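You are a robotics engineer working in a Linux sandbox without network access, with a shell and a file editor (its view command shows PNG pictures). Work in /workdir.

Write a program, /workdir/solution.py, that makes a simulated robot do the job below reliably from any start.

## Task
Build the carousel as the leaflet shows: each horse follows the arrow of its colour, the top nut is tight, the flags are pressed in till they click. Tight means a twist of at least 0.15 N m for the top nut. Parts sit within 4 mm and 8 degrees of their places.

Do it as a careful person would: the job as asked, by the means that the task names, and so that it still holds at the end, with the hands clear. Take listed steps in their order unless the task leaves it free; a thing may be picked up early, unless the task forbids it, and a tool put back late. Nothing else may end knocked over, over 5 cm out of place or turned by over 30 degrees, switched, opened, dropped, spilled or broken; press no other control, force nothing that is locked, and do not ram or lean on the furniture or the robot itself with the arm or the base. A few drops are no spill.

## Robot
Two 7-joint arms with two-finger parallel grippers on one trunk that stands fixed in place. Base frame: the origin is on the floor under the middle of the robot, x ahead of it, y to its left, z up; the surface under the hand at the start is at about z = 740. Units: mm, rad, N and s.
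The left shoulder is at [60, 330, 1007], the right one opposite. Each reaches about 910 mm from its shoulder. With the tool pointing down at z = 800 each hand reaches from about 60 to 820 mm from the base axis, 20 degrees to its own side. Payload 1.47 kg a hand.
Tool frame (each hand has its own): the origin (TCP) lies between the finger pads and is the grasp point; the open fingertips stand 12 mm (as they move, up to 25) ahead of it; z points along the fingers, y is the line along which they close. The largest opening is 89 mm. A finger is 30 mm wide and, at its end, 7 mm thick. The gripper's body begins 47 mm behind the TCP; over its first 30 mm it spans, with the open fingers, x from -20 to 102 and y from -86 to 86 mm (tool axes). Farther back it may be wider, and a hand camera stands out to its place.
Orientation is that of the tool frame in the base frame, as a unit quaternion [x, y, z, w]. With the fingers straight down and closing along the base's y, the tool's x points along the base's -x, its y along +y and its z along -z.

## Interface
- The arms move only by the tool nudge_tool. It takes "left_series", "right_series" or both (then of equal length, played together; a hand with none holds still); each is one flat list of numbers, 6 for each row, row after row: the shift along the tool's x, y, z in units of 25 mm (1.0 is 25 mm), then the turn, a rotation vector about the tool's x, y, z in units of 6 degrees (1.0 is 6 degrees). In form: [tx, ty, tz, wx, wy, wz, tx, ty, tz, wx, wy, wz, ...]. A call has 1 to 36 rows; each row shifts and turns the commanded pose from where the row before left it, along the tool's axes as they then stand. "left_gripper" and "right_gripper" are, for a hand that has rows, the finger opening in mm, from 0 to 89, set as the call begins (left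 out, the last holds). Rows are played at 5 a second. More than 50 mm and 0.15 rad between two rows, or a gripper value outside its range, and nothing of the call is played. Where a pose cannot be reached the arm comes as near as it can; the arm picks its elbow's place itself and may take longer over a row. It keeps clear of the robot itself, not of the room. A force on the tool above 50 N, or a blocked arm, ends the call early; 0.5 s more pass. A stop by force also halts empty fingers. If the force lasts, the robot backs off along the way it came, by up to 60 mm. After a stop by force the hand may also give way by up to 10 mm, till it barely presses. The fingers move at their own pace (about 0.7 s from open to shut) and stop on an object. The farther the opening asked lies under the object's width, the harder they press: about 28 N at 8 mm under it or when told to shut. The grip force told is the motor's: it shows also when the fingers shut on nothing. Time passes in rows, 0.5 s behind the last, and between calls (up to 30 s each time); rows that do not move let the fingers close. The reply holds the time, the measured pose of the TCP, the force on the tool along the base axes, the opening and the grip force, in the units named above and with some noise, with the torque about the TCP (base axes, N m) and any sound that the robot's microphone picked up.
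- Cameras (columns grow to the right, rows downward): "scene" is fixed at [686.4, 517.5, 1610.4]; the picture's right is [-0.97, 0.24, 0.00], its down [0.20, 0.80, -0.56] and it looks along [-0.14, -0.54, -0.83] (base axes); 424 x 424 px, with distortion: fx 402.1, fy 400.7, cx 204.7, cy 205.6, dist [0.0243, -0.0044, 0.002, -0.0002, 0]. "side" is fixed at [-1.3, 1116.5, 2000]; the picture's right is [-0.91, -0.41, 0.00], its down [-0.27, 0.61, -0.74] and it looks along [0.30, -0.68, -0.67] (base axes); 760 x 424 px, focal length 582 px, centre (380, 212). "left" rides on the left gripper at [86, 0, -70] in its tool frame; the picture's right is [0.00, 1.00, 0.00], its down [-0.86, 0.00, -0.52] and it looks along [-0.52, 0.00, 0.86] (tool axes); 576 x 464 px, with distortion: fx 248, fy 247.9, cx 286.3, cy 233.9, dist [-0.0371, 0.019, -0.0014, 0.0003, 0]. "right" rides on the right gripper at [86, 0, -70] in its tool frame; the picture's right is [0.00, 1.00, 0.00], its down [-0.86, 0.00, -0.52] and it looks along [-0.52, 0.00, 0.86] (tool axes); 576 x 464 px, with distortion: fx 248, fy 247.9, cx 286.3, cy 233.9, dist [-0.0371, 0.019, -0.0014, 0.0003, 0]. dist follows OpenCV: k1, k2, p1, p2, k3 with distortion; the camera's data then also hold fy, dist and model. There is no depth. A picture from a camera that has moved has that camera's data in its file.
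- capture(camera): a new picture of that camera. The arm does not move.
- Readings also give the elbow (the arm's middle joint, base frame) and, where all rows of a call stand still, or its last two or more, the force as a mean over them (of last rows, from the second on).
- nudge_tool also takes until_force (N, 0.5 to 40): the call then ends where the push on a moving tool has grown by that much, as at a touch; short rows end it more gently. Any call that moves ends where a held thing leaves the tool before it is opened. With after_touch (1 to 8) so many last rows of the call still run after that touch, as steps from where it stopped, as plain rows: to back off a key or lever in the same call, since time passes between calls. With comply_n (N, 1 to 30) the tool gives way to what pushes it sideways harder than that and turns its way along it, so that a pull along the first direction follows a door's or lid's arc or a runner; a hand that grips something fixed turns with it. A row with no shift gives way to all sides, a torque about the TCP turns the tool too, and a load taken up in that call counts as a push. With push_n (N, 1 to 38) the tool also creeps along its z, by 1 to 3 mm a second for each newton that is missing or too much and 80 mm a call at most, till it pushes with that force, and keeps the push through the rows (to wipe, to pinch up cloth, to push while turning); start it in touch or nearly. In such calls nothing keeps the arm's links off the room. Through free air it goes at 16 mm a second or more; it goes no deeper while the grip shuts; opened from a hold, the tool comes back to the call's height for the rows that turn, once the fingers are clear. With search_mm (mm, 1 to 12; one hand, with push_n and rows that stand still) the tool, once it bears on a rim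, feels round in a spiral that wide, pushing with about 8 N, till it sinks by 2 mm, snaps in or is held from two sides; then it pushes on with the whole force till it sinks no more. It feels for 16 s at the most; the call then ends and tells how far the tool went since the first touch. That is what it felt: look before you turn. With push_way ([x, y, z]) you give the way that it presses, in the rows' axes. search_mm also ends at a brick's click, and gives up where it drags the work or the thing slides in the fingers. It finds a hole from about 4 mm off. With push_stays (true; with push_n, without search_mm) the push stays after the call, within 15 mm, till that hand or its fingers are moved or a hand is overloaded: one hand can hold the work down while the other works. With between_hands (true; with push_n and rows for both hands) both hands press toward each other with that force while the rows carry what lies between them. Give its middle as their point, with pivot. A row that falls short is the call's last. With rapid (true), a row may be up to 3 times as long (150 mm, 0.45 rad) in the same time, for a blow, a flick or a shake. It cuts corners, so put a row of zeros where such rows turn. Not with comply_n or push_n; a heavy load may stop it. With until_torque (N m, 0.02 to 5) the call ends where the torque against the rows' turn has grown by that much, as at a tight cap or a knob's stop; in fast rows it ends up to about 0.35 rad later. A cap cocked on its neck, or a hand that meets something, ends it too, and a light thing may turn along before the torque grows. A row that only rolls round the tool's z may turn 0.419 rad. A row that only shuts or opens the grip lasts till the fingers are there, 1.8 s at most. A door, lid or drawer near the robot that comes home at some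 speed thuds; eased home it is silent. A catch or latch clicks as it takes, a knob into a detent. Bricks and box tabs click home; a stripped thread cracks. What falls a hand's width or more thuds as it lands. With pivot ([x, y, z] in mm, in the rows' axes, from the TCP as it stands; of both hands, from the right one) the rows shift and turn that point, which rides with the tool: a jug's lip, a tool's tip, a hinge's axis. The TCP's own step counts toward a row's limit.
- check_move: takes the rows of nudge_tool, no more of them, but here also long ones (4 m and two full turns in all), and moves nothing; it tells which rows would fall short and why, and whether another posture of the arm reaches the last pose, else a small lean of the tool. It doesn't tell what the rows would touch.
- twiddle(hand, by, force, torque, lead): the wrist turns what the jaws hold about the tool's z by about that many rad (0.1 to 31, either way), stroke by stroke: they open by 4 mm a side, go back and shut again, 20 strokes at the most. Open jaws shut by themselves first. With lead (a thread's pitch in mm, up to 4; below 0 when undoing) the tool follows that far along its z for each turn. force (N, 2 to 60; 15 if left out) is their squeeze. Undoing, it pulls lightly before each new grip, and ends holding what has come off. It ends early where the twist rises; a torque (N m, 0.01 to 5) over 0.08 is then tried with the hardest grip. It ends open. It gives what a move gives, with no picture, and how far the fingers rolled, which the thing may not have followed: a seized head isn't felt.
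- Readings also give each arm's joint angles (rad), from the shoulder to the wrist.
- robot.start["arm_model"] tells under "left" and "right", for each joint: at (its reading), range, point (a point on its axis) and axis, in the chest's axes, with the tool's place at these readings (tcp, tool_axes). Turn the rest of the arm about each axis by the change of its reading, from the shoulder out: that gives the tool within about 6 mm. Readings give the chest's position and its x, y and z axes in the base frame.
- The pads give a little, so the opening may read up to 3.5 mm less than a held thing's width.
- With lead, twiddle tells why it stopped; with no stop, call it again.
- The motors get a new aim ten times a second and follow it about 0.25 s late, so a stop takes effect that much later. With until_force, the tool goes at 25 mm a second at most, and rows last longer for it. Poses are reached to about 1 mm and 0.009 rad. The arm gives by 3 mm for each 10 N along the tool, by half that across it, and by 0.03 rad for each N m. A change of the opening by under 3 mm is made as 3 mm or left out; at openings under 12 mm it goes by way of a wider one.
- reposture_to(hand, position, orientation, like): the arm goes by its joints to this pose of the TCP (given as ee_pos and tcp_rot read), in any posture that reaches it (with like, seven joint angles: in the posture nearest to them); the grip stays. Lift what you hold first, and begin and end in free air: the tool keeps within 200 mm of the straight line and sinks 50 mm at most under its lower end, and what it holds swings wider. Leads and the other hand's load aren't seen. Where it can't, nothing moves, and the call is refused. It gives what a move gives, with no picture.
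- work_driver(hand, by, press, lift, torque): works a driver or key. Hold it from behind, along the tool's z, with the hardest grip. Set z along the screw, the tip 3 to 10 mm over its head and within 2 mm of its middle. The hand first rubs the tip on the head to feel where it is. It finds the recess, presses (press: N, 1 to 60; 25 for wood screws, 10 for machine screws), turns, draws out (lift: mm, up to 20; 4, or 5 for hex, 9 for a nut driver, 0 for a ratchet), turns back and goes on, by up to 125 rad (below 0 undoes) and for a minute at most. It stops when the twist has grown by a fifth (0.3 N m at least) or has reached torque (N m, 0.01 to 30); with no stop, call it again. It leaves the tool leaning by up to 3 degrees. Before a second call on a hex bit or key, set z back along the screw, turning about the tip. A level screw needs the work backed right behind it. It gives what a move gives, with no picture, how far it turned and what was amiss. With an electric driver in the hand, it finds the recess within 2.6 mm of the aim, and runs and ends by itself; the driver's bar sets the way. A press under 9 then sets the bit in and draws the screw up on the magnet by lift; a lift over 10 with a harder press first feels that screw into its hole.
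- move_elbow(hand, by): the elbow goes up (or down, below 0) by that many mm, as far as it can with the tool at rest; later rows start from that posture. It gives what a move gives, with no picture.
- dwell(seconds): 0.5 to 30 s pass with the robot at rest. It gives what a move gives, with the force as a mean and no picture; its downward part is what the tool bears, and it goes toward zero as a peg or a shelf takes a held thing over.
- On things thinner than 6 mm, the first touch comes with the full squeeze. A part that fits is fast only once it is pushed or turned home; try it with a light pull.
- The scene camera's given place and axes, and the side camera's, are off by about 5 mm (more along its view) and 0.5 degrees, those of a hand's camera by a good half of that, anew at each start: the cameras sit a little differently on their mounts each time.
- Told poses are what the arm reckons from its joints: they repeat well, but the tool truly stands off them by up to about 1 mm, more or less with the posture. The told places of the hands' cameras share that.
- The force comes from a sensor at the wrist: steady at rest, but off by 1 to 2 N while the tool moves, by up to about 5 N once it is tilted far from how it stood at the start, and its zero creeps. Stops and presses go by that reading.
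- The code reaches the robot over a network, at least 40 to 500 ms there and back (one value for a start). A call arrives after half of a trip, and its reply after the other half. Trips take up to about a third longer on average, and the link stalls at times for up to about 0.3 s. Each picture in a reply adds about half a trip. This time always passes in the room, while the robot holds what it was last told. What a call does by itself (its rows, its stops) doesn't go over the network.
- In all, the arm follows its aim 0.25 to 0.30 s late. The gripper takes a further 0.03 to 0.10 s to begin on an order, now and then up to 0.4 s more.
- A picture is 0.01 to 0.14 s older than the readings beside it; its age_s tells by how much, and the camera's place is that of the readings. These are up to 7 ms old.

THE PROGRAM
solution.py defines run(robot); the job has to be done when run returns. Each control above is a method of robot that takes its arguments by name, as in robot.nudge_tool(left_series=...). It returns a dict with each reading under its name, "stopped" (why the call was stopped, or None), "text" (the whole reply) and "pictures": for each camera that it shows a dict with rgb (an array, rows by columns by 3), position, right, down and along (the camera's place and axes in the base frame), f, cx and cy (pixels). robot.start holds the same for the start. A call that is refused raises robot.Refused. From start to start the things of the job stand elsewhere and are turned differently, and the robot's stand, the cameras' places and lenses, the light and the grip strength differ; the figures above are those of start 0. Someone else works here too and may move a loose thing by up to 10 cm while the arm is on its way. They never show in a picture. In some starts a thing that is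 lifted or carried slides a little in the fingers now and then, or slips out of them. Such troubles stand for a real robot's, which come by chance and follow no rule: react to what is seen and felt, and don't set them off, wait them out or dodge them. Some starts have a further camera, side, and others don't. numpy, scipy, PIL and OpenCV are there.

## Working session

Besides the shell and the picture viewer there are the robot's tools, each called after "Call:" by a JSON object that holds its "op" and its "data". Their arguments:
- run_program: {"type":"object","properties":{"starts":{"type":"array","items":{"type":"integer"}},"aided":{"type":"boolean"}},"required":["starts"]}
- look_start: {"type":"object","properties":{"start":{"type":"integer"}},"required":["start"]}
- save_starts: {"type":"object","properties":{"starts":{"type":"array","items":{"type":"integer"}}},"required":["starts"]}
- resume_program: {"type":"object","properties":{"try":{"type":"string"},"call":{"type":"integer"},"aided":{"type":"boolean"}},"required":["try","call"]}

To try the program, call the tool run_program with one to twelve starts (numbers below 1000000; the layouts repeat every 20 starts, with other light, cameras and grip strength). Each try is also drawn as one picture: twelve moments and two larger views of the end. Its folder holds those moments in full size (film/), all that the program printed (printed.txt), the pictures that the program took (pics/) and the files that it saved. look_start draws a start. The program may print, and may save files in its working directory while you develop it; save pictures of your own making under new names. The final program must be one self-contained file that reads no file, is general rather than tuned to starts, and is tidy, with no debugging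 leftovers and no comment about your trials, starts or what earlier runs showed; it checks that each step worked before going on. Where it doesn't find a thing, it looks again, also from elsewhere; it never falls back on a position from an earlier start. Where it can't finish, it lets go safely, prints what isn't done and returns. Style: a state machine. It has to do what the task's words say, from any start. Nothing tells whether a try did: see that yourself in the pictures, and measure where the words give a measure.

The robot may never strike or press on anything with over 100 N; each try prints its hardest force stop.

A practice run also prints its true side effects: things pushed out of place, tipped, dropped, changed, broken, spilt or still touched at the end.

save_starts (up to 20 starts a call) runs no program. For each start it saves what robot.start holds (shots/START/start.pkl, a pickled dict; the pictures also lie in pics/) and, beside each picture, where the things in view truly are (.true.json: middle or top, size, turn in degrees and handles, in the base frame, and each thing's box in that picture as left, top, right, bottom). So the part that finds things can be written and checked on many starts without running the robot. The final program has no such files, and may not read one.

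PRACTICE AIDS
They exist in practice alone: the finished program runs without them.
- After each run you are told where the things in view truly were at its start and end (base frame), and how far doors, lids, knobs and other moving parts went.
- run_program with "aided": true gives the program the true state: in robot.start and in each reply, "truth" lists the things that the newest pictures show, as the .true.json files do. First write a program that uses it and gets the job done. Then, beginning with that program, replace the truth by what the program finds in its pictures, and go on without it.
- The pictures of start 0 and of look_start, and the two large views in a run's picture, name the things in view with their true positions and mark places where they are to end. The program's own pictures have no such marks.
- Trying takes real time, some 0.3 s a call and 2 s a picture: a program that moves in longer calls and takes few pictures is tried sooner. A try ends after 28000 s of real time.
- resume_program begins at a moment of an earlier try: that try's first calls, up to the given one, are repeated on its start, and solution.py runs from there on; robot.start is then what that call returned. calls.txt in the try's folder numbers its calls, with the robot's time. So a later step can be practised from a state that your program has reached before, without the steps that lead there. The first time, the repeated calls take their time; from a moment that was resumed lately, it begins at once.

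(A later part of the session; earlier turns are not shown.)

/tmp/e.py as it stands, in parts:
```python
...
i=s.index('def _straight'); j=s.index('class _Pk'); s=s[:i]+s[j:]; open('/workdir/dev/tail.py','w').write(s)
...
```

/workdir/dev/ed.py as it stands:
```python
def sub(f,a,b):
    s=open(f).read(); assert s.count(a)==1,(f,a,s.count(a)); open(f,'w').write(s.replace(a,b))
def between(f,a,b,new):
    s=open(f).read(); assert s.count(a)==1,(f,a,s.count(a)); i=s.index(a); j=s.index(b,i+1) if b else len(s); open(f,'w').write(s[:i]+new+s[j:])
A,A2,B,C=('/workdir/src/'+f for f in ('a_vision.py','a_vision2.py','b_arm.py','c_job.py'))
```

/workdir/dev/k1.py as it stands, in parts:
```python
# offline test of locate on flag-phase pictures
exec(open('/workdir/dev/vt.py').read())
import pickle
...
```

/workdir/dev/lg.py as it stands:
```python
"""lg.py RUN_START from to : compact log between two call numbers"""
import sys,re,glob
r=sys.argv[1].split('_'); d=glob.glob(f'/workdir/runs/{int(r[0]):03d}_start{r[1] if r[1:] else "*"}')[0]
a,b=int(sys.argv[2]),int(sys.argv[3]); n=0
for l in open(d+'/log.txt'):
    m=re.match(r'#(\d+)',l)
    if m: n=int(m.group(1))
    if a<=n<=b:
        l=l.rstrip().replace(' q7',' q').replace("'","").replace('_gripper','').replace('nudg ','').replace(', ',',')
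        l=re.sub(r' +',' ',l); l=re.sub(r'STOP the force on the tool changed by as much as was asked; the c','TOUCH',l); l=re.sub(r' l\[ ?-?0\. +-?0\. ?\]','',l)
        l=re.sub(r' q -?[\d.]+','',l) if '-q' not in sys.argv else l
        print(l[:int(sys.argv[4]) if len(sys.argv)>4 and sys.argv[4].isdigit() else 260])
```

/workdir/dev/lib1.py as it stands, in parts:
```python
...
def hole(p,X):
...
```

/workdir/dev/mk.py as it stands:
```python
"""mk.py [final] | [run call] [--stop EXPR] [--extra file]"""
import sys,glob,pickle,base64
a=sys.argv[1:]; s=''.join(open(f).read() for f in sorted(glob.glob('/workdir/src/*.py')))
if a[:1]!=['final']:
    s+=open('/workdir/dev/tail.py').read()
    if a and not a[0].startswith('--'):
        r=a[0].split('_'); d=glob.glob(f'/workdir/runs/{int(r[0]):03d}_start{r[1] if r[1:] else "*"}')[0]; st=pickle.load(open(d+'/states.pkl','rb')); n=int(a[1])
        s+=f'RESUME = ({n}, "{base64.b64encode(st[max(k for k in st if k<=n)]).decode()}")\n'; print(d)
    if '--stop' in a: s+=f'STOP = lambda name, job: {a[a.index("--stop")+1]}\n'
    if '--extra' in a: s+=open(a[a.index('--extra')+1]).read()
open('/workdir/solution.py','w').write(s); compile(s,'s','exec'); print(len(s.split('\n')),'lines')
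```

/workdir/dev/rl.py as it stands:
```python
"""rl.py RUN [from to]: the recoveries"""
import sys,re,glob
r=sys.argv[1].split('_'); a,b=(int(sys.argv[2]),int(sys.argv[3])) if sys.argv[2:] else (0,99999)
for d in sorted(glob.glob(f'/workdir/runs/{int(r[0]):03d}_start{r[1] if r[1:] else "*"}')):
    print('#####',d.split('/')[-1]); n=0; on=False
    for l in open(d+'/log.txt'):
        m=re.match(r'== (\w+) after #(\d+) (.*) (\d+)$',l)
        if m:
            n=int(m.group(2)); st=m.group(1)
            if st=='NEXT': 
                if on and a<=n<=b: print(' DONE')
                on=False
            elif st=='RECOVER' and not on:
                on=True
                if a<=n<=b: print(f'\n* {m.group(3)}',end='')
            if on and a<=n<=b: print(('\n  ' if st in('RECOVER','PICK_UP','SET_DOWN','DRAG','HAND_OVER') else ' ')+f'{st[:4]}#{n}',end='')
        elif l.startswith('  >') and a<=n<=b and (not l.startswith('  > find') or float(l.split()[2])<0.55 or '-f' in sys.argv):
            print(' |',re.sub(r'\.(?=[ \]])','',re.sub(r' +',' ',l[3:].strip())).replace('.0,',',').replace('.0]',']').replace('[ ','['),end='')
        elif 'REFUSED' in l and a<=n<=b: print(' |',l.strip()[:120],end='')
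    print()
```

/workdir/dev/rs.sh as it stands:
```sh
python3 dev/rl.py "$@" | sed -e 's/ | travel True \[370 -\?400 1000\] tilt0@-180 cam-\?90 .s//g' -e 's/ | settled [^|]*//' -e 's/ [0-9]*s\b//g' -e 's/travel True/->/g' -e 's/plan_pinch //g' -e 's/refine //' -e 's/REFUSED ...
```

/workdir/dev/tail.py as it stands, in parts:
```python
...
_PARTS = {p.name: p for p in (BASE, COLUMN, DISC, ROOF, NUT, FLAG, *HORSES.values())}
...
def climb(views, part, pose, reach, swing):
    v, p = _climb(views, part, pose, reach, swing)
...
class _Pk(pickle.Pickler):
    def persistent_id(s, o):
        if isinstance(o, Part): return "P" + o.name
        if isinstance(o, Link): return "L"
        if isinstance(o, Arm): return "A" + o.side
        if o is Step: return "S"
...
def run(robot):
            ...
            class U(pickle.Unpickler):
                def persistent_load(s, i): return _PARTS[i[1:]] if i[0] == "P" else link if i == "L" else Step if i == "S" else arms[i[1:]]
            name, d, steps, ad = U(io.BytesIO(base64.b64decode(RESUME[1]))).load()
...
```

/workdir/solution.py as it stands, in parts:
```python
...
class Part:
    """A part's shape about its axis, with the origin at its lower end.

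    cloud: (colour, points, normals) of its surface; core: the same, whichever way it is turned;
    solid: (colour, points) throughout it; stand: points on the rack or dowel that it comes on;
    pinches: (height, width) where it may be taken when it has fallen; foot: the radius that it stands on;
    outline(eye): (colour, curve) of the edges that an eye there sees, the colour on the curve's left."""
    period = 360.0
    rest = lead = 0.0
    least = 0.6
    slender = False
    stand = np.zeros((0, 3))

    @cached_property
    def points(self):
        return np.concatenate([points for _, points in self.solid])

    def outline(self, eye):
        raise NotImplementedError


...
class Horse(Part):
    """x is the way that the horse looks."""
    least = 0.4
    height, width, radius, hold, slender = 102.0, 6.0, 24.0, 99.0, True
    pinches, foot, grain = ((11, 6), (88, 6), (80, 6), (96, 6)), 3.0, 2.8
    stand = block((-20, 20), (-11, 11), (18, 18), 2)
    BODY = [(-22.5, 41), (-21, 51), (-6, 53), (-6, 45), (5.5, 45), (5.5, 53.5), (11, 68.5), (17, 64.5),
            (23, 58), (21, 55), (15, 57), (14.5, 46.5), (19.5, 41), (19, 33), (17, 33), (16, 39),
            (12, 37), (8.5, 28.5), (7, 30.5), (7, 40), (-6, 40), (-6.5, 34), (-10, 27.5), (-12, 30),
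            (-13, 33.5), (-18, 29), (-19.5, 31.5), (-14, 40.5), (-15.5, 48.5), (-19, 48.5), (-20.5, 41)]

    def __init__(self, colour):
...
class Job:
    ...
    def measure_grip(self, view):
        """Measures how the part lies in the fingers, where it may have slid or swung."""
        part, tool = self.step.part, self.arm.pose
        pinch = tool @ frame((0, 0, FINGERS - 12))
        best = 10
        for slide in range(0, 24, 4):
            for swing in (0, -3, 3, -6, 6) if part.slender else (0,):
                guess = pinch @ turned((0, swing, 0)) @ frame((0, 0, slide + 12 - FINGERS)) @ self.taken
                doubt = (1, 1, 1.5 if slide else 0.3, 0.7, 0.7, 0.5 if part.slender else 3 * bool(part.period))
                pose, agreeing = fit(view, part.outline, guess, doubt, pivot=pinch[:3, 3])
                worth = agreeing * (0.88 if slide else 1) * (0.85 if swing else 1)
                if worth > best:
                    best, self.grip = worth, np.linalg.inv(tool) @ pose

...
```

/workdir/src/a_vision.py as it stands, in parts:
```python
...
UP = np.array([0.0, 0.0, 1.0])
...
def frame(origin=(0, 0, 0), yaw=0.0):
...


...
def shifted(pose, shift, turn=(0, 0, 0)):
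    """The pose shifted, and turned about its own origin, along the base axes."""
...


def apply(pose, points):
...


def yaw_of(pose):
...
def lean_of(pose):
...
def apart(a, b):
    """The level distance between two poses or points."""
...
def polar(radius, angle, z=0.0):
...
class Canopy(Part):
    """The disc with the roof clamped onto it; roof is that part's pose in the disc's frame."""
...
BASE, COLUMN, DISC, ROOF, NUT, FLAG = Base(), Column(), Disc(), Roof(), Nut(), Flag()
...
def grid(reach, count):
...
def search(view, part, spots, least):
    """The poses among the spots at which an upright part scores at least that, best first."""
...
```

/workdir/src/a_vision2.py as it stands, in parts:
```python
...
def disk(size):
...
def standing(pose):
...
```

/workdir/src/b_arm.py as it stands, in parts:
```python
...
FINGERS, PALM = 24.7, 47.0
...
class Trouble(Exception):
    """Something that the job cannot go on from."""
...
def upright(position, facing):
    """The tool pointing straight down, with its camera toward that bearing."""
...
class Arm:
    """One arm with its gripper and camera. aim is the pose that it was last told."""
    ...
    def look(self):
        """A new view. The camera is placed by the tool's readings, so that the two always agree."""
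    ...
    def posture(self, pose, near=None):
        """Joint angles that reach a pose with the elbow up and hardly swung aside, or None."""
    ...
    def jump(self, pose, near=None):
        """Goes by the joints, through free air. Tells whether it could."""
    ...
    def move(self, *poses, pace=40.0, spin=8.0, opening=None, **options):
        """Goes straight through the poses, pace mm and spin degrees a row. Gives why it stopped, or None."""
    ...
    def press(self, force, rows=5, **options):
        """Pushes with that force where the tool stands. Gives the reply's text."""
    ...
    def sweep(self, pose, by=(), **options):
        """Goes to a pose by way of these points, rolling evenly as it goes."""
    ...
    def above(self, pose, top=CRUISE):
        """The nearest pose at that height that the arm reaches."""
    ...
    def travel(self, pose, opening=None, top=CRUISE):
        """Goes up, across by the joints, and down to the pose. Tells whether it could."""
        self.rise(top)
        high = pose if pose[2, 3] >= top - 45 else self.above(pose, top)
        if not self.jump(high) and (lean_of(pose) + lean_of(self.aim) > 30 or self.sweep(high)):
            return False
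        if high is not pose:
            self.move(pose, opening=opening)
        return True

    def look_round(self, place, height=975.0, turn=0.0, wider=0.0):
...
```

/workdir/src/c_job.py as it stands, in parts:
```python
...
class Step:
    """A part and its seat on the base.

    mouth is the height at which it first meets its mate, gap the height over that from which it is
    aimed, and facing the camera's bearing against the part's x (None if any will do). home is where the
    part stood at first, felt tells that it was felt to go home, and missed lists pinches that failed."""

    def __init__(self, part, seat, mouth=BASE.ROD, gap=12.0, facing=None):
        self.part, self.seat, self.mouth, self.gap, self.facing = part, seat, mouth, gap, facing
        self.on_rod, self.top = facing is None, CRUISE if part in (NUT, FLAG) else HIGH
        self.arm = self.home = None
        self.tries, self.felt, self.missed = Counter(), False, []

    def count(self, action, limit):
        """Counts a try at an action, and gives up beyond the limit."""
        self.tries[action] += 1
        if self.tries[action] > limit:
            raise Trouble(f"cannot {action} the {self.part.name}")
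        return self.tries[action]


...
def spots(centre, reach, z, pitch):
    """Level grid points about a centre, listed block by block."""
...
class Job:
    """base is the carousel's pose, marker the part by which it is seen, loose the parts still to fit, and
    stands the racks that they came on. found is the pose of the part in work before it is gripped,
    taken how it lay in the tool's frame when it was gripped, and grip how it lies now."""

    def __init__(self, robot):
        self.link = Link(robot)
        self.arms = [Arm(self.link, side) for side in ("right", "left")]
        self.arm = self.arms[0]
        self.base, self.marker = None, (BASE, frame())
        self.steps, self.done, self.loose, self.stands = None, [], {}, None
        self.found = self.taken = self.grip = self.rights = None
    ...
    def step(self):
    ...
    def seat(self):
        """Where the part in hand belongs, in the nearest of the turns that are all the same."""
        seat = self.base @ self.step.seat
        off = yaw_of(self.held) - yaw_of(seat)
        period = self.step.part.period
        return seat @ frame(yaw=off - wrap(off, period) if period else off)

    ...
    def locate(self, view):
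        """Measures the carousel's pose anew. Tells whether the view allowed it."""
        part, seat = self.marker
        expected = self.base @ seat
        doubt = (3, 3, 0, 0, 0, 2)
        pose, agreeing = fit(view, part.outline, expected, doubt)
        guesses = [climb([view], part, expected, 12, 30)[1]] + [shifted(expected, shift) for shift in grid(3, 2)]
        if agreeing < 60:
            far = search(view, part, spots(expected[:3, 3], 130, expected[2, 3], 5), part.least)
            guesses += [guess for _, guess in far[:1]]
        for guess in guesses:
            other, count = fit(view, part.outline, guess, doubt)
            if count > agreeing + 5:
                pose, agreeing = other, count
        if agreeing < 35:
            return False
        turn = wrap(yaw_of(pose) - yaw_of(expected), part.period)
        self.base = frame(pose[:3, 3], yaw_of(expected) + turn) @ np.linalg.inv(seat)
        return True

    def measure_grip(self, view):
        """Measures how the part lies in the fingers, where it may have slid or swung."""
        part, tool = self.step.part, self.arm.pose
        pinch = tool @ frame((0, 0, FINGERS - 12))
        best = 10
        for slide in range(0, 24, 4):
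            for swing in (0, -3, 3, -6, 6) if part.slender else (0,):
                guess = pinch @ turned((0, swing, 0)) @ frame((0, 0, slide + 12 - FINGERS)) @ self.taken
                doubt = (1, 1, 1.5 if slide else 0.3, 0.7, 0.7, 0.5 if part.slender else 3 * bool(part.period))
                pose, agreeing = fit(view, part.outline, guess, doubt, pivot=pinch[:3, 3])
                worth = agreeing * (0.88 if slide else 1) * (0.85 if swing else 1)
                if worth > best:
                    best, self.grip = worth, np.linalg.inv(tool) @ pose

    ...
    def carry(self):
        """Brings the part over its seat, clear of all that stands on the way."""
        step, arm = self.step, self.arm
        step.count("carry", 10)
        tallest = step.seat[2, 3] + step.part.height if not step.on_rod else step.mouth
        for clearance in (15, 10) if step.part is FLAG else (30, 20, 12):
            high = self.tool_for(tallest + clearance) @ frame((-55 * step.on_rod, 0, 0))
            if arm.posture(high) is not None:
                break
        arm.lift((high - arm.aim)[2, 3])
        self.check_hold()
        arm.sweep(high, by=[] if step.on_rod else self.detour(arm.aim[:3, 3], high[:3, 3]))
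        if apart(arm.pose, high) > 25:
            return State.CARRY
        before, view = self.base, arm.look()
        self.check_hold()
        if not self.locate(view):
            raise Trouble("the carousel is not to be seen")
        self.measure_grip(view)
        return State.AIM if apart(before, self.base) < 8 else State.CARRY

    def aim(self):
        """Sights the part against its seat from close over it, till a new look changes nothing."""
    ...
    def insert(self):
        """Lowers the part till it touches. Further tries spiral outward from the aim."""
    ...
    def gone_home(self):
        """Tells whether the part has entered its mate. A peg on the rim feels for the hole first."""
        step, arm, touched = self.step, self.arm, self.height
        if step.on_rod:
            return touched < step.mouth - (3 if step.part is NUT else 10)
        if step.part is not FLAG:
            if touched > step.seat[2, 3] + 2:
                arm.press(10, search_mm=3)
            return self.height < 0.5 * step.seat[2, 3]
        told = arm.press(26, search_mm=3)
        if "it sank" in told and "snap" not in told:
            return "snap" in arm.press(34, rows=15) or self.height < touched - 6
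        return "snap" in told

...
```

View /workdir/v/a.png

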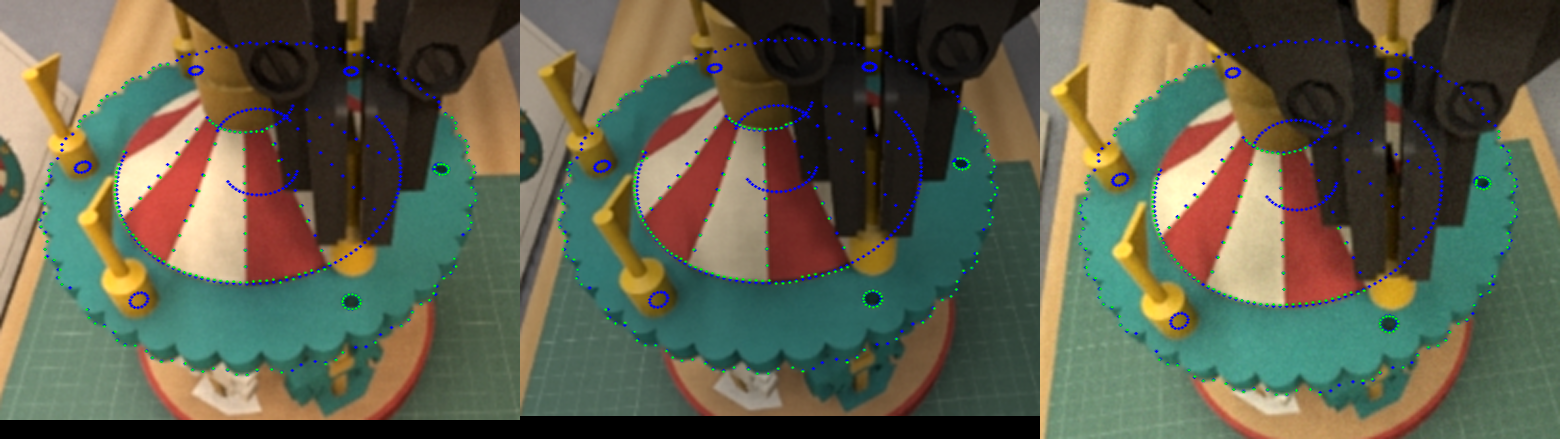

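```bash
cd /workdir; python3 - <<'E'
import sys; sys.path.insert(0,'dev')
from ed import *
sub(C,'''        guesses = [climb([view], part, expected, 12, 30)[1]] + [shifted(expected, shift) for shift in grid(3, 2)]
        if agreeing < 60:
            far = search(view, part, spots(expected[:3, 3], 130, expected[2, 3], 5), part.least)
            guesses += [guess for _, guess in far[:1]]
        for guess in guesses:
''','''        rough = [climb([view], part, expected, 12, 30)]
        if agreeing < 60:
            rough += search(view, part, spots(expected[:3, 3], 130, expected[2, 3], 5), part.least)[:1]
        guesses = [shifted(guess, 0, turn * UP) for _, guess in rough for turn in (0, -5, 5)]
        for guess in guesses + [shifted(expected, shift) for shift in grid(3, 2)]:
''')
sub(C,'''    def measure_grip(self, view):
''','''    def locate_from_elsewhere(self):
        """Turns the camera to other sides till it shows the carousel, and comes back."""
        start = self.arm.aim
        for turn in (70, -70, 180):
            self.arm.sweep(shifted(start, 0, turn * UP))
            if self.locate(self.arm.look()):
                break
        else:
            raise Trouble("the carousel is not to be seen")
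        self.arm.sweep(start)

    def measure_grip(self, view):
''')
sub(C,'''        if not self.locate(view):
            raise Trouble("the carousel is not to be seen")
        self.measure_grip(view)
''','''        self.measure_grip(view)
        if not self.locate(view):
            self.locate_from_elsewhere()
''')
sub(C,'''        told = arm.press(26, search_mm=3)
''','''        if "snap" in arm.press(26, rows=10):
            return True
        told = arm.press(26, search_mm=3)
''')
T='/workdir/dev/tail.py'
sub(T,'''        if isinstance(o, Part): return''','''        if isinstance(o, Canopy): return ("C", o.roof.tolist())
        if isinstance(o, Part): return''')
sub(T,'''return _PARTS[i[1:]] if i[0] == "P"''','''return Canopy(np.array(i[1])) if i[0] == "C" else _PARTS[i[1:]] if i[0] == "P"''')
open('dev/vt.py','a').write("PARTS['canopy']=Canopy(frame(8*UP))\n")
E
grep "^==" runs/029_start107/log.txt | grep -A3 "top nut" | tail -8
```

```text
== AIM after #243 top nut 7
== INSERT after #245 top nut 7
== TIGHTEN after #249 top nut 7
== RELEASE after #307 top nut 7
== CHECK after #309 top nut 7
== NEXT after #310 flag 6
== APPROACH after #310 flag 6
== GRASP after #318 flag 6
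```

```bash
cd /workdir; python3 dev/mk.py 29_107 309
```

```text
/workdir/runs/029_start107
2008 lines
```

Call:
{"op": "resume_program", "data": {"try": "runs/029_start107", "call": 309, "aided": true}}

```text
start 107: the program ran to its end; ended at 1194 s after 220 calls; force stops 0; side effects: none; picture: runs/030_start107/film.png
truly, at the start (base frame, mm): striped column middle [578.0, -305.0, 793.0], turned -90.0 degrees; pink horse middle [483.0, 335.0, 800.0], turned -90.0 degrees; white horse middle [568.0, 255.0, 800.0], turned -90.0 degrees; teal horse middle [483.0, 255.0, 800.0], turned -90.0 degrees; pink horse middle [483.0, 175.0, 800.0], turned -90.0 degrees; white horse middle [568.0, 335.0, 800.0], turned -90.0 degrees; teal horse middle [568.0, 175.0, 800.0], turned -90.0 degrees; canopy disc middle [663.0, -185.0, 772.0], turned -90.0 degrees; striped roof middle [503.0, -165.0, 770.0], turned -90.0 degrees; top nut middle [488.0, -290.0, 766.0], turned 90.0 degrees; flag peg middle [658.0, 343.0, 774.0], turned -90.0 degrees; flag peg middle [658.0, 301.0, 774.0], turned -90.0 degrees; flag peg middle [658.0, 259.0, 774.0], turned -90.0 degrees; flag peg middle [658.0, 217.0, 774.0], turned -90.0 degrees; flag peg middle [658.0, 175.0, 774.0], turned -90.0 degrees; flag peg middle [658.0, 133.0, 774.0], turned -90.0 degrees
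truly, at the end (base frame, mm): striped column middle [598.0, 15.0, 812.0], turned -98.0 degrees; pink horse middle [545.0, 24.0, 804.0], turned -99.0 degrees; white horse middle [564.0, -25.0, 804.0], turned -39.0 degrees; teal horse middle [578.0, 66.0, 804.0], turned -160.0 degrees; pink horse middle [650.0, 8.0, 804.0], turned 81.0 degrees; white horse middle [631.0, 57.0, 804.0], turned 141.0 degrees; teal horse middle [617.0, -34.0, 804.0], turned 21.0 degrees; canopy disc middle [598.0, 16.0, 867.0], turned -99.0 degrees; striped roof middle [598.0, 16.0, 885.0], turned -99.0 degrees; top nut middle [597.0, 16.0, 923.0], turned 157.0 degrees; flag peg middle [533.0, 19.0, 879.0], turned -103.0 degrees; flag peg middle [574.0, 69.0, 879.0], turned -103.0 degrees; flag peg middle [637.0, 59.0, 879.0], turned -95.0 degrees; flag peg middle [660.0, -1.0, 880.0], turned -95.0 degrees; flag peg middle [619.0, -51.0, 879.0], turned -102.0 degrees; flag peg middle [556.0, -40.0, 879.0], turned -103.0 degrees
The carousel is built.
calls 529 real 983 sim 1193.5
```

```bash
cd /workdir; sh dev/rs.sh 30; python3 dev/sm.py 30; python3 dev/lg.py 30 309 530 230 | grep -E "push_n|locate|measure_grip|TOUCH|left: 15|== (INSERT|RECOV)" | cut -c1-220
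```

```text
##### 030_start107

* flag
  RECO#424 | 0.78 [612 149 753] ax86@-148 y-58 TRUE [597, 132, 753] tilt 90 err [-0 -0 0]
  PICK#442 | left [601 142 779] tilt30@32 cam-148 m9 w12 op19 rights False | -> [601 142 889] tilt30@32 cam-148
  SET_#449 | -> [547 -144 889] tilt30@-179 cam1
  RECO#457 | 0.88 [532 -146 753] ax88@2 y92 TRUE [555, -138, 753] tilt 90 err [-1 0 0]
  PICK#477 | right [535 -145 776] tilt0@-178 cam2 m35 w12 op26 rights True | -> [535 -145 886] tilt0@-178 cam2
  HAND#484 | -> [420 0 960] tilt60@-90 cam90 | -> [413 71 1040] tilt30@91 cam-6 CARR#492 AIM#495 INSE#497 RELE#501 CHEC#503 DONE

030_start107 nut7#309 chk[0.93, 0.87] | flag4#360 z[7, 1, 1] | flag2#412 CAR2 REC2 PIC2
 locate canopy disc 204 (first 42 max 204) [592.86 16.96 856.8 ] y-7.3 d [-5.1 -3.13 -0. ] True
 measure_grip flag 27 (first 27 max 31) [554.1 -34.23 917. ] y-97.2 l[ 0.08 -0.17] d [ 0.04 -0.4 -0. ] grip [ 7.23 0.08 46.08] sw [0.08 0.01]
 locate canopy 245 (first 238 max 245) [593.36 16.06 856.8 ] y-7.4 d [ 0.5 -0.9 -0. ] True
 locate canopy 149 (first 149 max 149) [593.68 15.71 856.8 ] y-7.6 d [ 0.32 -0.35 -0. ] True
 measure_grip flag 29 (first 29 max 33) [554.53 -34.84 878.93] y-97.2 l[0. 0.08] d [ 0.04 -0.09 -0.05] grip [ 7.14 0.13 46.13] sw [ 0.15 -0.1 ]
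== INSERT after #329 flag 6
#333 733.6 l n5 {until_force: 7.0} [553.9,-42.1,908.6] b82.3 [ 0.1 -0.1] F [0.2,0.3,0.0] Mz -0.02 op 4.4 TOUCH
#334 736.5 l n10 {push_n: 26} [554.6,-44.0,902.6] b82.5 [-0.3 0. ] F [-9.4,6.0,25.7] Mz 0.06 op 4.4 [heard: snap]
#335 738.8 l n2 {left: 15.0} [554.4,-43.9,902.9] b82.5 [-0.2 0.2] F [-0.1,0.5,0.5] Mz -0.03 op 14.8
 locate canopy 160 (first 160 max 162) [593.75 15.45 856.8 ] y-6.8 d [ 0.07 -0.26 -0. ] True
 measure_grip flag 28 (first 28 max 31) [619.24 -42.66 917.73] y-96.6 l[-0.03 -0.12] d [ 0.08 0. -0.03] grip [ 6.85 0.08 45.63] sw [ 0.04 -0.03]
 locate canopy 227 (first 227 max 227) [594.14 15.95 856.8 ] y-6.9 d [ 0.39 0.5 -0. ] True
 locate canopy 126 (first 118 max 126) [593.62 15.36 856.8 ] y-7.5 d [-0.52 -0.59 -0. ] True
 measure_grip flag 26 (first 26 max 28) [619.03 -42.95 879.02] y-96.8 l[-0.06 -0.08] d [ 0.17 -0.09 -0.01] grip [ 6.79 0.25 45.64] sw [ 0.07 -0.06]
== INSERT after #352 flag 5
#356 779.2 l n5 {until_force: 7.0} [618.1,-49.2,907.5] b82.7 [-0. -0.2] F [0.8,0.1,0.4] Mz -0.03 op 4.4 TOUCH
#357 782.1 l n10 {push_n: 26} [619.4,-51.9,902.7] b82.8 [-1. 0.4] F [-4.8,3.1,25.7] Mz 0.03 op 4.4 [heard: snap]
#358 784.4 l n2 {left: 15.0} [618.2,-50.1,902.9] b82.9 [-0.7 0.3] F [0.1,0.2,0.6] Mz -0.02 op 14.8
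 locate canopy 126 (first 120 max 126) [594.16 13.8 856.8 ] y-7.9 d [ 0.53 -1.56 -0. ] True
 measure_grip flag 33 (first 23 max 33) [657.64 -0.02 910.84] y-97.9 l[0.86 6. ] d [-0.69 -5.49 -6.53] grip [ 1.43 0.07 53.31] sw [6.23 0.01]
 locate canopy 242 (first 242 max 243) [594.16 14.73 856.8 ] y-6.1 d [-0. 0.93 -0. ] True
 locate canopy 219 (first 219 max 219) [593.95 14.47 856.8 ] y-6.1 d [-0.2 -0.26 -0. ] True
 measure_grip flag 30 (first 30 max 34) [658.58 12.66 886.95] y-95.8 l[-0.77 -5.89] d [0.63 4.72 6.96] grip [ 6.9 0.23 46.89] sw [ 0.15 -0.07]
 locate canopy 158 (first 158 max 158) [593.21 13.97 856.8 ] y-6.1 d [-0.74 -0.5 -0. ] True
 measure_grip flag 28 (first 28 max 33) [657.24 6.94 879.36] y-95.8 l[-0.01 0.24] d [0.05 0.21 0.02] grip [ 7.12 0.26 46.87] sw [ 0.07 -0.03]
== INSERT after #383 flag 4
#387 841.4 l n5 {until_force: 7.0} [656.5,0.2,908.3] b84.2 [-0. -0.] F [0.5,0.2,0.2] Mz -0.02 op 4.4 TOUCH
#388 844.2 l n10 {push_n: 26} [659.4,-0.7,902.6] b83.9 [-1.1 0.2] F [-4.5,3.4,25.9] Mz 0.01 op 4.4 [heard: snap]
#389 846.5 l n2 {left: 15.0} [658.5,-0.9,902.9] b83.8 [-0.9 0.1] F [-0.1,0.4,0.4] Mz -0.02 op 14.8
 locate canopy 150 (first 125 max 153) [595.88 15.52 856.8 ] y-8.0 d [ 2.67 1.55 -0. ] True
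 measure_grip flag 28 (first 28 max 30) [634.87 65.59 916.75] y-97.9 l[0.09 0.16] d [ 0.11 -0.6 -0.03] grip [ 6.66 0.19 46.4 ] sw [0.17 0.06]
 locate canopy 199 (first 199 max 202) [595.93 15.61 856.8 ] y-7.9 d [ 0.05 0.09 -0. ] True
 locate canopy 138 (first 138 max 138) [596.18 15.34 856.8 ] y-8.0 d [ 0.25 -0.27 -0. ] True
 measure_grip flag 27 (first 27 max 32) [635.95 65.96 879.41] y-97.9 l[0.04 0.22] d [-0.02 -0.03 -0.04] grip [ 6.63 0.18 46.43] sw [0.22 0.01]
== INSERT after #406 flag 3
#408 885.4 l n5 {until_force: 7.0} [634.7,59.8,910.4] b82.1 [-0. -0.] F [-0.4,0.8,1.2] Mz -0.01 op 4.4 TOUCH
#409 888.3 l n10 {push_n: 26} [636.4,59.1,902.6] b82.1 [-0.5 0. ] F [-9.5,5.0,26.3] Mz 0.04 op 4.4 [heard: snap]
#410 890.6 l n2 {left: 15.0} [636.5,59.0,902.8] b82.1 [-0.4 0.1] F [-0.4,0.4,0.2] Mz -0.01 op 14.8
 locate canopy 133 (first 133 max 133) [597.11 16.28 856.8 ] y-9.8 d [ 0.93 0.94 -0. ] True
== RECOVER after #424 flag 2
#446 988.0 l n12 {until_force: 2.5} [601.3,142.8,778.9] b-147.6 [24.3 15.2] F [0.0,0.9,0.3] Mz 0.06 op 18.8 TOUCH
#454 1013.5 l n11 {until_force: 2.5} [546.0,-144.7,778.9] b1.3 [-28.8 -0.7] F [-0.2,-0.5,0.8] Mz -0.02 op 11.6 TOUCH
== RECOVER after #457 flag 2
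#481 1086.2 r n12 {until_force: 2.5} [535.1,-145.3,774.1] b2.3 [-0. -0.] F [1.0,-0.4,0.2] Mz 0.0 op 26.0 TOUCH
 measure_grip flag 33 (first 33 max 35) [574.94 76.47 917.42] y-99.7 l[-0.01 -0.05] d [ 0.16 -0.02 -0.03] grip [ 7.01 0.16 48.03] sw [ 0.03 -0.09]
 locate canopy 206 (first 206 max 208) [596.79 15.73 856.8 ] y-9.7 d [-0.32 -0.55 -0. ] True
 locate canopy 119 (first 119 max 121) [596.59 16.04 856.8 ] y-9.8 d [-0.2 0.31 -0. ] True
 measure_grip flag 28 (first 28 max 29) [574.69 75.55 879.25] y-99.8 l[-0.2 -0. ] d [ 0.13 -0.12 0.03] grip [ 6.91 0.31 48.01] sw [ 0.04 -0.28]
== INSERT after #497 flag 2
#500 1133.0 l n5 {until_force: 7.0} [573.5,69.5,910.8] b80.2 [ 0.1 -0.2] F [-0.4,0.6,1.1] Mz -0.02 op 4.4 TOUCH
#501 1135.8 l n10 {push_n: 26} [574.1,68.6,902.2] b80.3 [ 0.1 -0.1] F [-9.8,4.5,26.6] Mz 0.06 op 4.4 [heard: snap]
#502 1138.1 l n2 {left: 15.0} [573.8,68.7,902.5] b80.3 [ 0.2 -0. ] F [0.0,0.5,0.2] Mz -0.03 op 14.8
 locate canopy 108 (first 108 max 108) [597.21 15.5 856.8 ] y-9.5 d [ 0.62 -0.55 -0. ] True
 measure_grip flag 28 (first 28 max 30) [533.66 25.5 916.67] y-99.5 l[ 0.04 -0.03] d [ 0.02 -0.52 -0.02] grip [ 7.17 0.11 46.39] sw [0.14 0.03]
 locate canopy 176 (first 176 max 176) [597.47 15.48 856.8 ] y-9.9 d [ 0.26 -0.01 -0. ] True
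 locate canopy 149 (first 149 max 153) [597.53 15.27 856.8 ] y-9.9 d [ 0.06 -0.21 -0. ] True
 measure_grip flag 29 (first 29 max 32) [534.32 25.64 879.7 ] y-100.0 l[0.06 0.12] d [ 0.07 -0.09 -0.07] grip [ 7.09 0.19 46.45] sw [ 0.21 -0.05]
== INSERT after #519 flag 1
#523 1180.6 l n5 {until_force: 7.0} [533.2,19.8,908.5] b80.0 [ 0.1 -0.1] F [0.6,0.4,-0.5] Mz -0.02 op 4.4 TOUCH
#524 1183.5 l n10 {push_n: 26} [533.9,18.3,902.0] b80.1 [-0.1 -0.2] F [-10.1,6.4,25.4] Mz 0.07 op 4.4 [heard: snap]
#525 1185.8 l n2 {left: 15.0} [533.5,18.4,902.4] b80.2 [-0.2 -0.1] F [0.0,0.2,0.0] Mz -0.02 op 14.8
 locate canopy 130 (first 130 max 134) [597.83 15.17 856.8 ] y-9.5 d [ 0.3 -0.1 -0. ] True
```

```bash
cd /workdir; grep " T flag" runs/030_start107/log.txt | awk '{$1="";print}' | grep -E "8(79|80)\.0" | sort | uniq -c; python3 - <<'E'
import sys; sys.path.insert(0,'dev')
from ed import *
sub(C,"for swing in (0, -3, 3, -6, 6) if part.slender else (0,):","for swing in part.swings:")
sub(A,'''    slender = False
    stand = np.zeros((0, 3))
''','''    slender, swings = False, (0,)
    stand = np.zeros((0, 3))
''')
sub(A,'''    least = 0.4
    height, width''','''    least, swings = 0.4, (0, -3, 3, -6, 6)
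    height, width''')
E
python3 dev/mk.py final; awk 'length>120{print FILENAME": "FNR": "length}' src/*.py; python3 -m pyflakes solution.py 2>&1 | head; python3 - <<'E'
import re,collections
s=open('/workdir/solution.py').read()
names=set(re.findall(r'def (\w+)',s))|set(re.findall(r'^\s*([A-Z_]{3,})\b(?=.*=)',s,re.M))|{'Counter','namedtuple','suppress','Enum','cached_property','lru_cache','islice','product'}
c=collections.Counter(re.findall(r'\w+',s))
print([n for n in names if c[n]<2])
print([n for n in c if c[n]==1 and n.isupper() and len(n)>2])
E
```

```text
      1  flag peg [533.0, 19.0, 879.0] -103.0 1
      1  flag peg [554.0, -43.0, 879.0] -100.0 2
      1  flag peg [573.0, 69.0, 879.0] -103.0 1
      1  flag peg [618.0, -51.0, 879.0] -99.0 2
      1  flag peg [636.0, 59.0, 879.0] -95.0 1
      1  flag peg [658.0, 0.0, 880.0] -93.0 3
1874 lines
src/a_vision2.py: 41: 122
src/b_arm.py: 202: 121
src/c_job.py: 302: 123
src/c_job.py: 583: 122
src/c_job.py: 685: 121
python3.13: No module named pyflakes
['approach', 'check', 'tighten', 'recover', 'grasp', 'set_down', 'pick_up', 'drag', 'insert', 'survey', 'hand_over', 'release']
['INTER_LINEAR', 'COLLAR', 'MORPH_ELLIPSE', 'MORPH_OPEN', 'ZYZ', 'DIST_L2']
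```

```bash
cd /workdir; grep -h " T flag" runs/018_*/log.txt runs/020_*/log.txt runs/026_*/log.txt | grep -E "8(79|80)\.0" | awk '{print $NF}' | sort | uniq -c;  grep -h " T flag" runs/030_*/log.txt | awk '{print $NF}' | sort | uniq -c; grep -n "COLLAR" src/*.py; for n in "a_vision2.py 41" "b_arm.py 202" "c_job.py 302" "c_job.py 583" "c_job.py 685"; do set -- $n; sed -n "$2p" src/$1; done
```

```text
      6 0
     29 1
     36 0
      5 1
      4 2
      1 3
      1 8
src/a_vision.py:458:    PEG, COLLAR = 8.0, 20.0
                image = image * cv2.dilate(cv2.erode(view.maps["red"], disk(3)), disk(0.6 * self.part.radius * scale + 6))
        """Tells whether the arm gets to a pose from that height, without flipping its wrist or nearing the other arm."""
        return standing(pose) and apart(pose, seat) < 4.5 and abs((pose - seat)[2, 3]) < 4.5 + 12 * (self.step.part is NUT)
            return shifted(sideways, self.base[:3, 3] + polar(radius, angle, height) - apply(sideways, (-15, 0, FINGERS)))
        back = [shifted(pinch.tool, length * pinch.way + height * UP) for length, height in ((12, 0), (30, 0), (30, 80))]
```

```bash
cd /workdir; python3 - <<'E'
import sys; sys.path.insert(0,'dev')
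from ed import *
sub(A,"    PEG, COLLAR = 8.0, 20.0\n","    PEG = 8.0\n")
sub(A2,'''                image = image * cv2.dilate(cv2.erode(view.maps["red"], disk(3)), disk(0.6 * self.part.radius * scale + 6))
''','''                red = cv2.erode(view.maps["red"], disk(3))
                image = image * cv2.dilate(red, disk(0.6 * self.part.radius * scale + 6))
''')
sub(B,'''Tells whether the arm gets to a pose from that height, without flipping its wrist or nearing the other arm.''','''Tells whether the arm gets to a pose from that height, clear of the other arm and with no wrist flip.''')
sub(C,'''        seat = self.base @ self.step.seat
        return standing(pose) and apart(pose, seat) < 4.5 and abs((pose - seat)[2, 3]) < 4.5 + 12 * (self.step.part is NUT)
''','''        """Tells whether the step's part is on its seat; the nut may be anywhere on its thread."""
        seat, play = self.base @ self.step.seat, 16.5 if self.step.part is NUT else 4.5
        return standing(pose) and apart(pose, seat) < 4.5 and abs((pose - seat)[2, 3]) < play
''')
sub(C,'''            return shifted(sideways, self.base[:3, 3] + polar(radius, angle, height) - apply(sideways, (-15, 0, FINGERS)))
''','''            return frame(self.base[:3, 3] + polar(radius, angle, height)) @ sideways @ frame((15, 0, -FINGERS))
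''')
sub(C,'''        back = [shifted(pinch.tool, length * pinch.way + height * UP) for length, height in ((12, 0), (30, 0), (30, 80))]
''','''        back = [shifted(pinch.tool, shift) for shift in (12 * pinch.way, 30 * pinch.way, 30 * pinch.way + 80 * UP)]
''')
sub(B,'''        if not self.jump(high) and (lean_of(pose) + lean_of(self.aim) > 30 or self.sweep(high)):
            return False
        if high is not pose:
            self.move(pose, opening=opening)
        return True
''','''        if self.jump(high):
            arrived = True
        elif lean_of(pose) + lean_of(self.aim) < 30:
            arrived = not self.sweep(high)
        else:
            midway = self.above(upright(self.aim[:3, 3], yaw_of(high)), top)
            arrived = self.posture(high) is not None and self.jump(midway) and self.jump(high)
        if arrived and high is not pose:
            self.move(pose, opening=opening)
        return arrived
''')
sub(C,'''    aimed, and facing the camera's bearing against the part's x (None if any will do). home is where the
    part stood at first, felt tells that it was felt to go home, and missed lists pinches that failed."""''',
'''    aimed, facing the camera's bearing against the part's x (None if any will do), and top the tool's
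    height for carrying it over everything. home is where the part stood at first, felt tells that it
    was felt to go home, and missed lists pinches that failed."""''')
sub(C,'''    taken how it lay in the tool's frame when it was gripped, and grip how it lies now."""''',
'''    taken how it lay in the tool's frame when it was gripped, and grip how it lies now. rights tells
    that a fallen part is held so that it can be stood up or passed on."""''')
E
cat > dev/x10.py <<'E'

def PATCH(job):
    press = Arm.press
    def p(self, force, rows=5, **k):
        if force == 26 and not k:
            n = len(job.steps)
            if n in (6, 4): return press(self, 26, 10, comply_n=2)
            if n == 5: return press(self, 26, 5, search_mm=1)
            if n == 3:
                for f in (12, 15, 18, 21, 26):
                    t = press(self, f, 6)
                    if "snap" in t: return t
        return press(self, force, rows, **k)
    Arm.press = p
E
python3 dev/mk.py 29_107 309 --extra dev/x10.py --stop "len(job.steps)<3"
```

```text
/workdir/runs/029_start107
2032 lines
```

Call:
{"op": "resume_program", "data": {"try": "runs/029_start107", "call": 309, "aided": true}}

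```text
start 107: the program ran to its end; ended at 886 s after 99 calls; force stops 0; side effects: none; picture: runs/031_start107/film.png
truly, at the start (base frame, mm): striped column middle [578.0, -305.0, 793.0], turned -90.0 degrees; pink horse middle [483.0, 335.0, 800.0], turned -90.0 degrees; white horse middle [568.0, 255.0, 800.0], turned -90.0 degrees; teal horse middle [483.0, 255.0, 800.0], turned -90.0 degrees; pink horse middle [483.0, 175.0, 800.0], turned -90.0 degrees; white horse middle [568.0, 335.0, 800.0], turned -90.0 degrees; teal horse middle [568.0, 175.0, 800.0], turned -90.0 degrees; canopy disc middle [663.0, -185.0, 772.0], turned -90.0 degrees; striped roof middle [503.0, -165.0, 770.0], turned -90.0 degrees; top nut middle [488.0, -290.0, 766.0], turned 90.0 degrees; flag peg middle [658.0, 343.0, 774.0], turned -90.0 degrees; flag peg middle [658.0, 301.0, 774.0], turned -90.0 degrees; flag peg middle [658.0, 259.0, 774.0], turned -90.0 degrees; flag peg middle [658.0, 217.0, 774.0], turned -90.0 degrees; flag peg middle [658.0, 175.0, 774.0], turned -90.0 degrees; flag peg middle [658.0, 133.0, 774.0], turned -90.0 degrees
truly, at the end (base frame, mm): striped column middle [591.0, 16.0, 812.0], turned -97.0 degrees; pink horse middle [538.0, 25.0, 804.0], turned -98.0 degrees; white horse middle [558.0, -25.0, 804.0], turned -38.0 degrees; teal horse middle [571.0, 66.0, 804.0], turned -159.0 degrees; pink horse middle [644.0, 9.0, 804.0], turned 82.0 degrees; white horse middle [624.0, 59.0, 804.0], turned 141.0 degrees; teal horse middle [611.0, -32.0, 804.0], turned 22.0 degrees; canopy disc middle [591.0, 17.0, 867.0], turned -98.0 degrees; striped roof middle [591.0, 17.0, 885.0], turned -98.0 degrees; top nut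 middle [591.0, 17.0, 923.0], turned 158.0 degrees; flag peg middle [658.0, 343.0, 774.0], turned -90.0 degrees; flag peg middle [658.0, 301.0, 774.0], turned -90.0 degrees; flag peg middle [630.0, 60.0, 879.0], turned -98.0 degrees; flag peg middle [653.0, 1.0, 880.0], turned -95.0 degrees; flag peg middle [614.0, -50.0, 879.0], turned -100.0 degrees; flag peg middle [550.0, -40.0, 879.0], turned -101.0 degrees
dev stop
calls 408 real 443 sim 885.3
```

```bash
cd /workdir; python3 dev/lg.py 31 309 530 250 | grep -E "push_n|TOUCH|left: 15|== (INSERT|RECOV)|T flag peg \[.*8(79|80)|measure" | cut -c1-250
```

```text
 measure_grip flag 31 (first 31 max 31) [553.85 -34.25 916.7 ] y-97.5 l[ 0.04 -0.21] d [ 0.01 -0.11 -0.01] grip [ 7.7 0.03 45.68] sw [ 0.03 -0.03]
 measure_grip flag 26 (first 26 max 29) [554.03 -35.47 879.59] y-97.5 l[-0.07 0.15] d [ 0.13 -0.12 -0.07] grip [ 7.6 0.17 45.75] sw [ 0.14 -0.09]
== INSERT after #329 flag 6
#331 728.9 l n5 {until_force: 7.0} [553.7,-42.5,908.0] b82.5 [-0. -0.] F [0.5,0.2,-0.2] Mz -0.03 op 4.4 TOUCH
#332 731.8 l n10 {push_n: 26,comply_n: 2} [554.0,-43.2,902.2] b82.7 [-0.5 -0.3] F [-1.2,1.0,27.0] Mz -0.02 op 4.4 [heard: snap]
#333 733.6 l n2 {left: 15.0} [553.8,-43.5,901.6] b82.7 [-0.5 -0.5] F [-0.1,0.3,0.6] Mz -0.02 op 14.8
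 T flag peg [550.0,-41.0,879.0] -101.0 2
 measure_grip flag 31 (first 31 max 31) [616.09 -43.69 916.21] y-98.5 l[ 0.03 -0.06] d [ 0.19 0.16 -0.05] grip [ 7.63 0.16 45.85] sw [ 0.02 -0.05]
 measure_grip flag 28 (first 28 max 29) [615.35 -43.75 879.79] y-98.5 l[-0.15 0.07] d [-0. 0.01 -0.01] grip [ 7.64 0.16 45.86] sw [ 0.05 -0.16]
== INSERT after #350 flag 5
#354 775.7 l n5 {until_force: 7.0} [614.2,-50.8,908.2] b81.5 [-0.2 -0.1] F [0.4,0.4,0.5] Mz -0.02 op 4.4 TOUCH
#355 779.6 l n5 {push_n: 26,search_mm: 1} [614.3,-51.7,902.5] b82.1 [-0.2 -1.1] F [-0.4,0.7,1.5] Mz -0.02 op 4.4 STOP it sank and bears again,or is held from two sides; the comm [the left tool went since the first touch: [-0.1,-1.0,-5.7],heard: snap]
#356 781.1 l n2 {left: 15.0} [614.3,-51.6,901.3] b82.1 [-0.3 -1.2] F [0.1,0.3,0.8] Mz -0.02 op 14.8
 T flag peg [614.0,-51.0,879.0] -100.0 1
 measure_grip flag 27 (first 27 max 30) [655.33 6.67 916.77] y-98.6 l[-0.1 0.09] d [ 0.3 -0.11 -0.06] grip [ 7.08 0.31 46.47] sw [ 0.08 -0.11]
 measure_grip flag 29 (first 29 max 30) [655.17 6.17 880.05] y-98.6 l[0.01 0.14] d [-0.15 -0.1 -0.03] grip [ 6.96 0.17 46.49] sw [ 0.14 -0.01]
== INSERT after #379 flag 4
#383 835.4 l n5 {until_force: 7.0} [654.1,-0.4,910.0] b81.5 [-0. -0.2] F [-0.2,0.6,1.5] Mz -0.02 op 4.4 TOUCH
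#384 838.2 l n10 {push_n: 26,comply_n: 2} [654.5,-1.0,902.4] b81.6 [-0.6 -0.7] F [-2.1,1.0,24.7] Mz 0.0 op 4.4 [heard: snap]
#385 840.5 l n2 {left: 15.0} [654.3,-0.9,902.6] b81.6 [-0.6 -0.7] F [0.0,0.2,0.3] Mz -0.01 op 14.8
 T flag peg [653.0,1.0,880.0] -95.0 3
 measure_grip flag 29 (first 29 max 29) [631.55 66.98 917.21] y-98.6 l[-0.03 0. ] d [ 0.19 -0.21 -0.04] grip [ 6.9 0.22 46.75] sw [ 0.07 -0.11]
 measure_grip flag 26 (first 26 max 28) [631.14 66.94 878.97] y-98.6 l[-0.02 0.13] d [-0.07 -0.06 -0.02] grip [ 6.83 0.16 46.77] sw [ 0.13 -0.04]
== INSERT after #402 flag 3
#404 879.8 l n5 {until_force: 7.0} [629.9,60.3,909.9] b81.4 [-0. -0.] F [-0.1,0.4,1.3] Mz -0.01 op 4.4 TOUCH
#405 881.8 l n6 {push_n: 12} [630.3,60.3,903.9] b81.4 [ 0.1 -0.1] F [-3.0,1.9,7.0] Mz 0.01 op 4.4 [heard: snap]
#406 883.7 l n2 {left: 15.0} [630.2,60.4,903.9] b81.4 [-0. -0.] F [-0.2,0.5,0.3] Mz -0.01 op 14.8
 T flag peg [630.0,60.0,879.0] -98.0 1
```

```bash
cd /workdir; python3 - <<'E'
import sys; sys.path.insert(0,'dev')
from ed import *
sub(C,'''if "snap" in arm.press(26, rows=10):''','''if "snap" in arm.press(14, rows=10):''')
sub(C,'''"""Tells whether the part has entered its mate. A peg on the rim feels for the hole first."""''','''"""Tells whether the part has entered its mate. A peg that stands on the rim feels for the hole."""''')
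E
for f in a_vision a_vision2 b_arm c_job; do cp src/$f.py dev/${f}_v5.py; done; python3 dev/mk.py
```

```text
2016 lines
```

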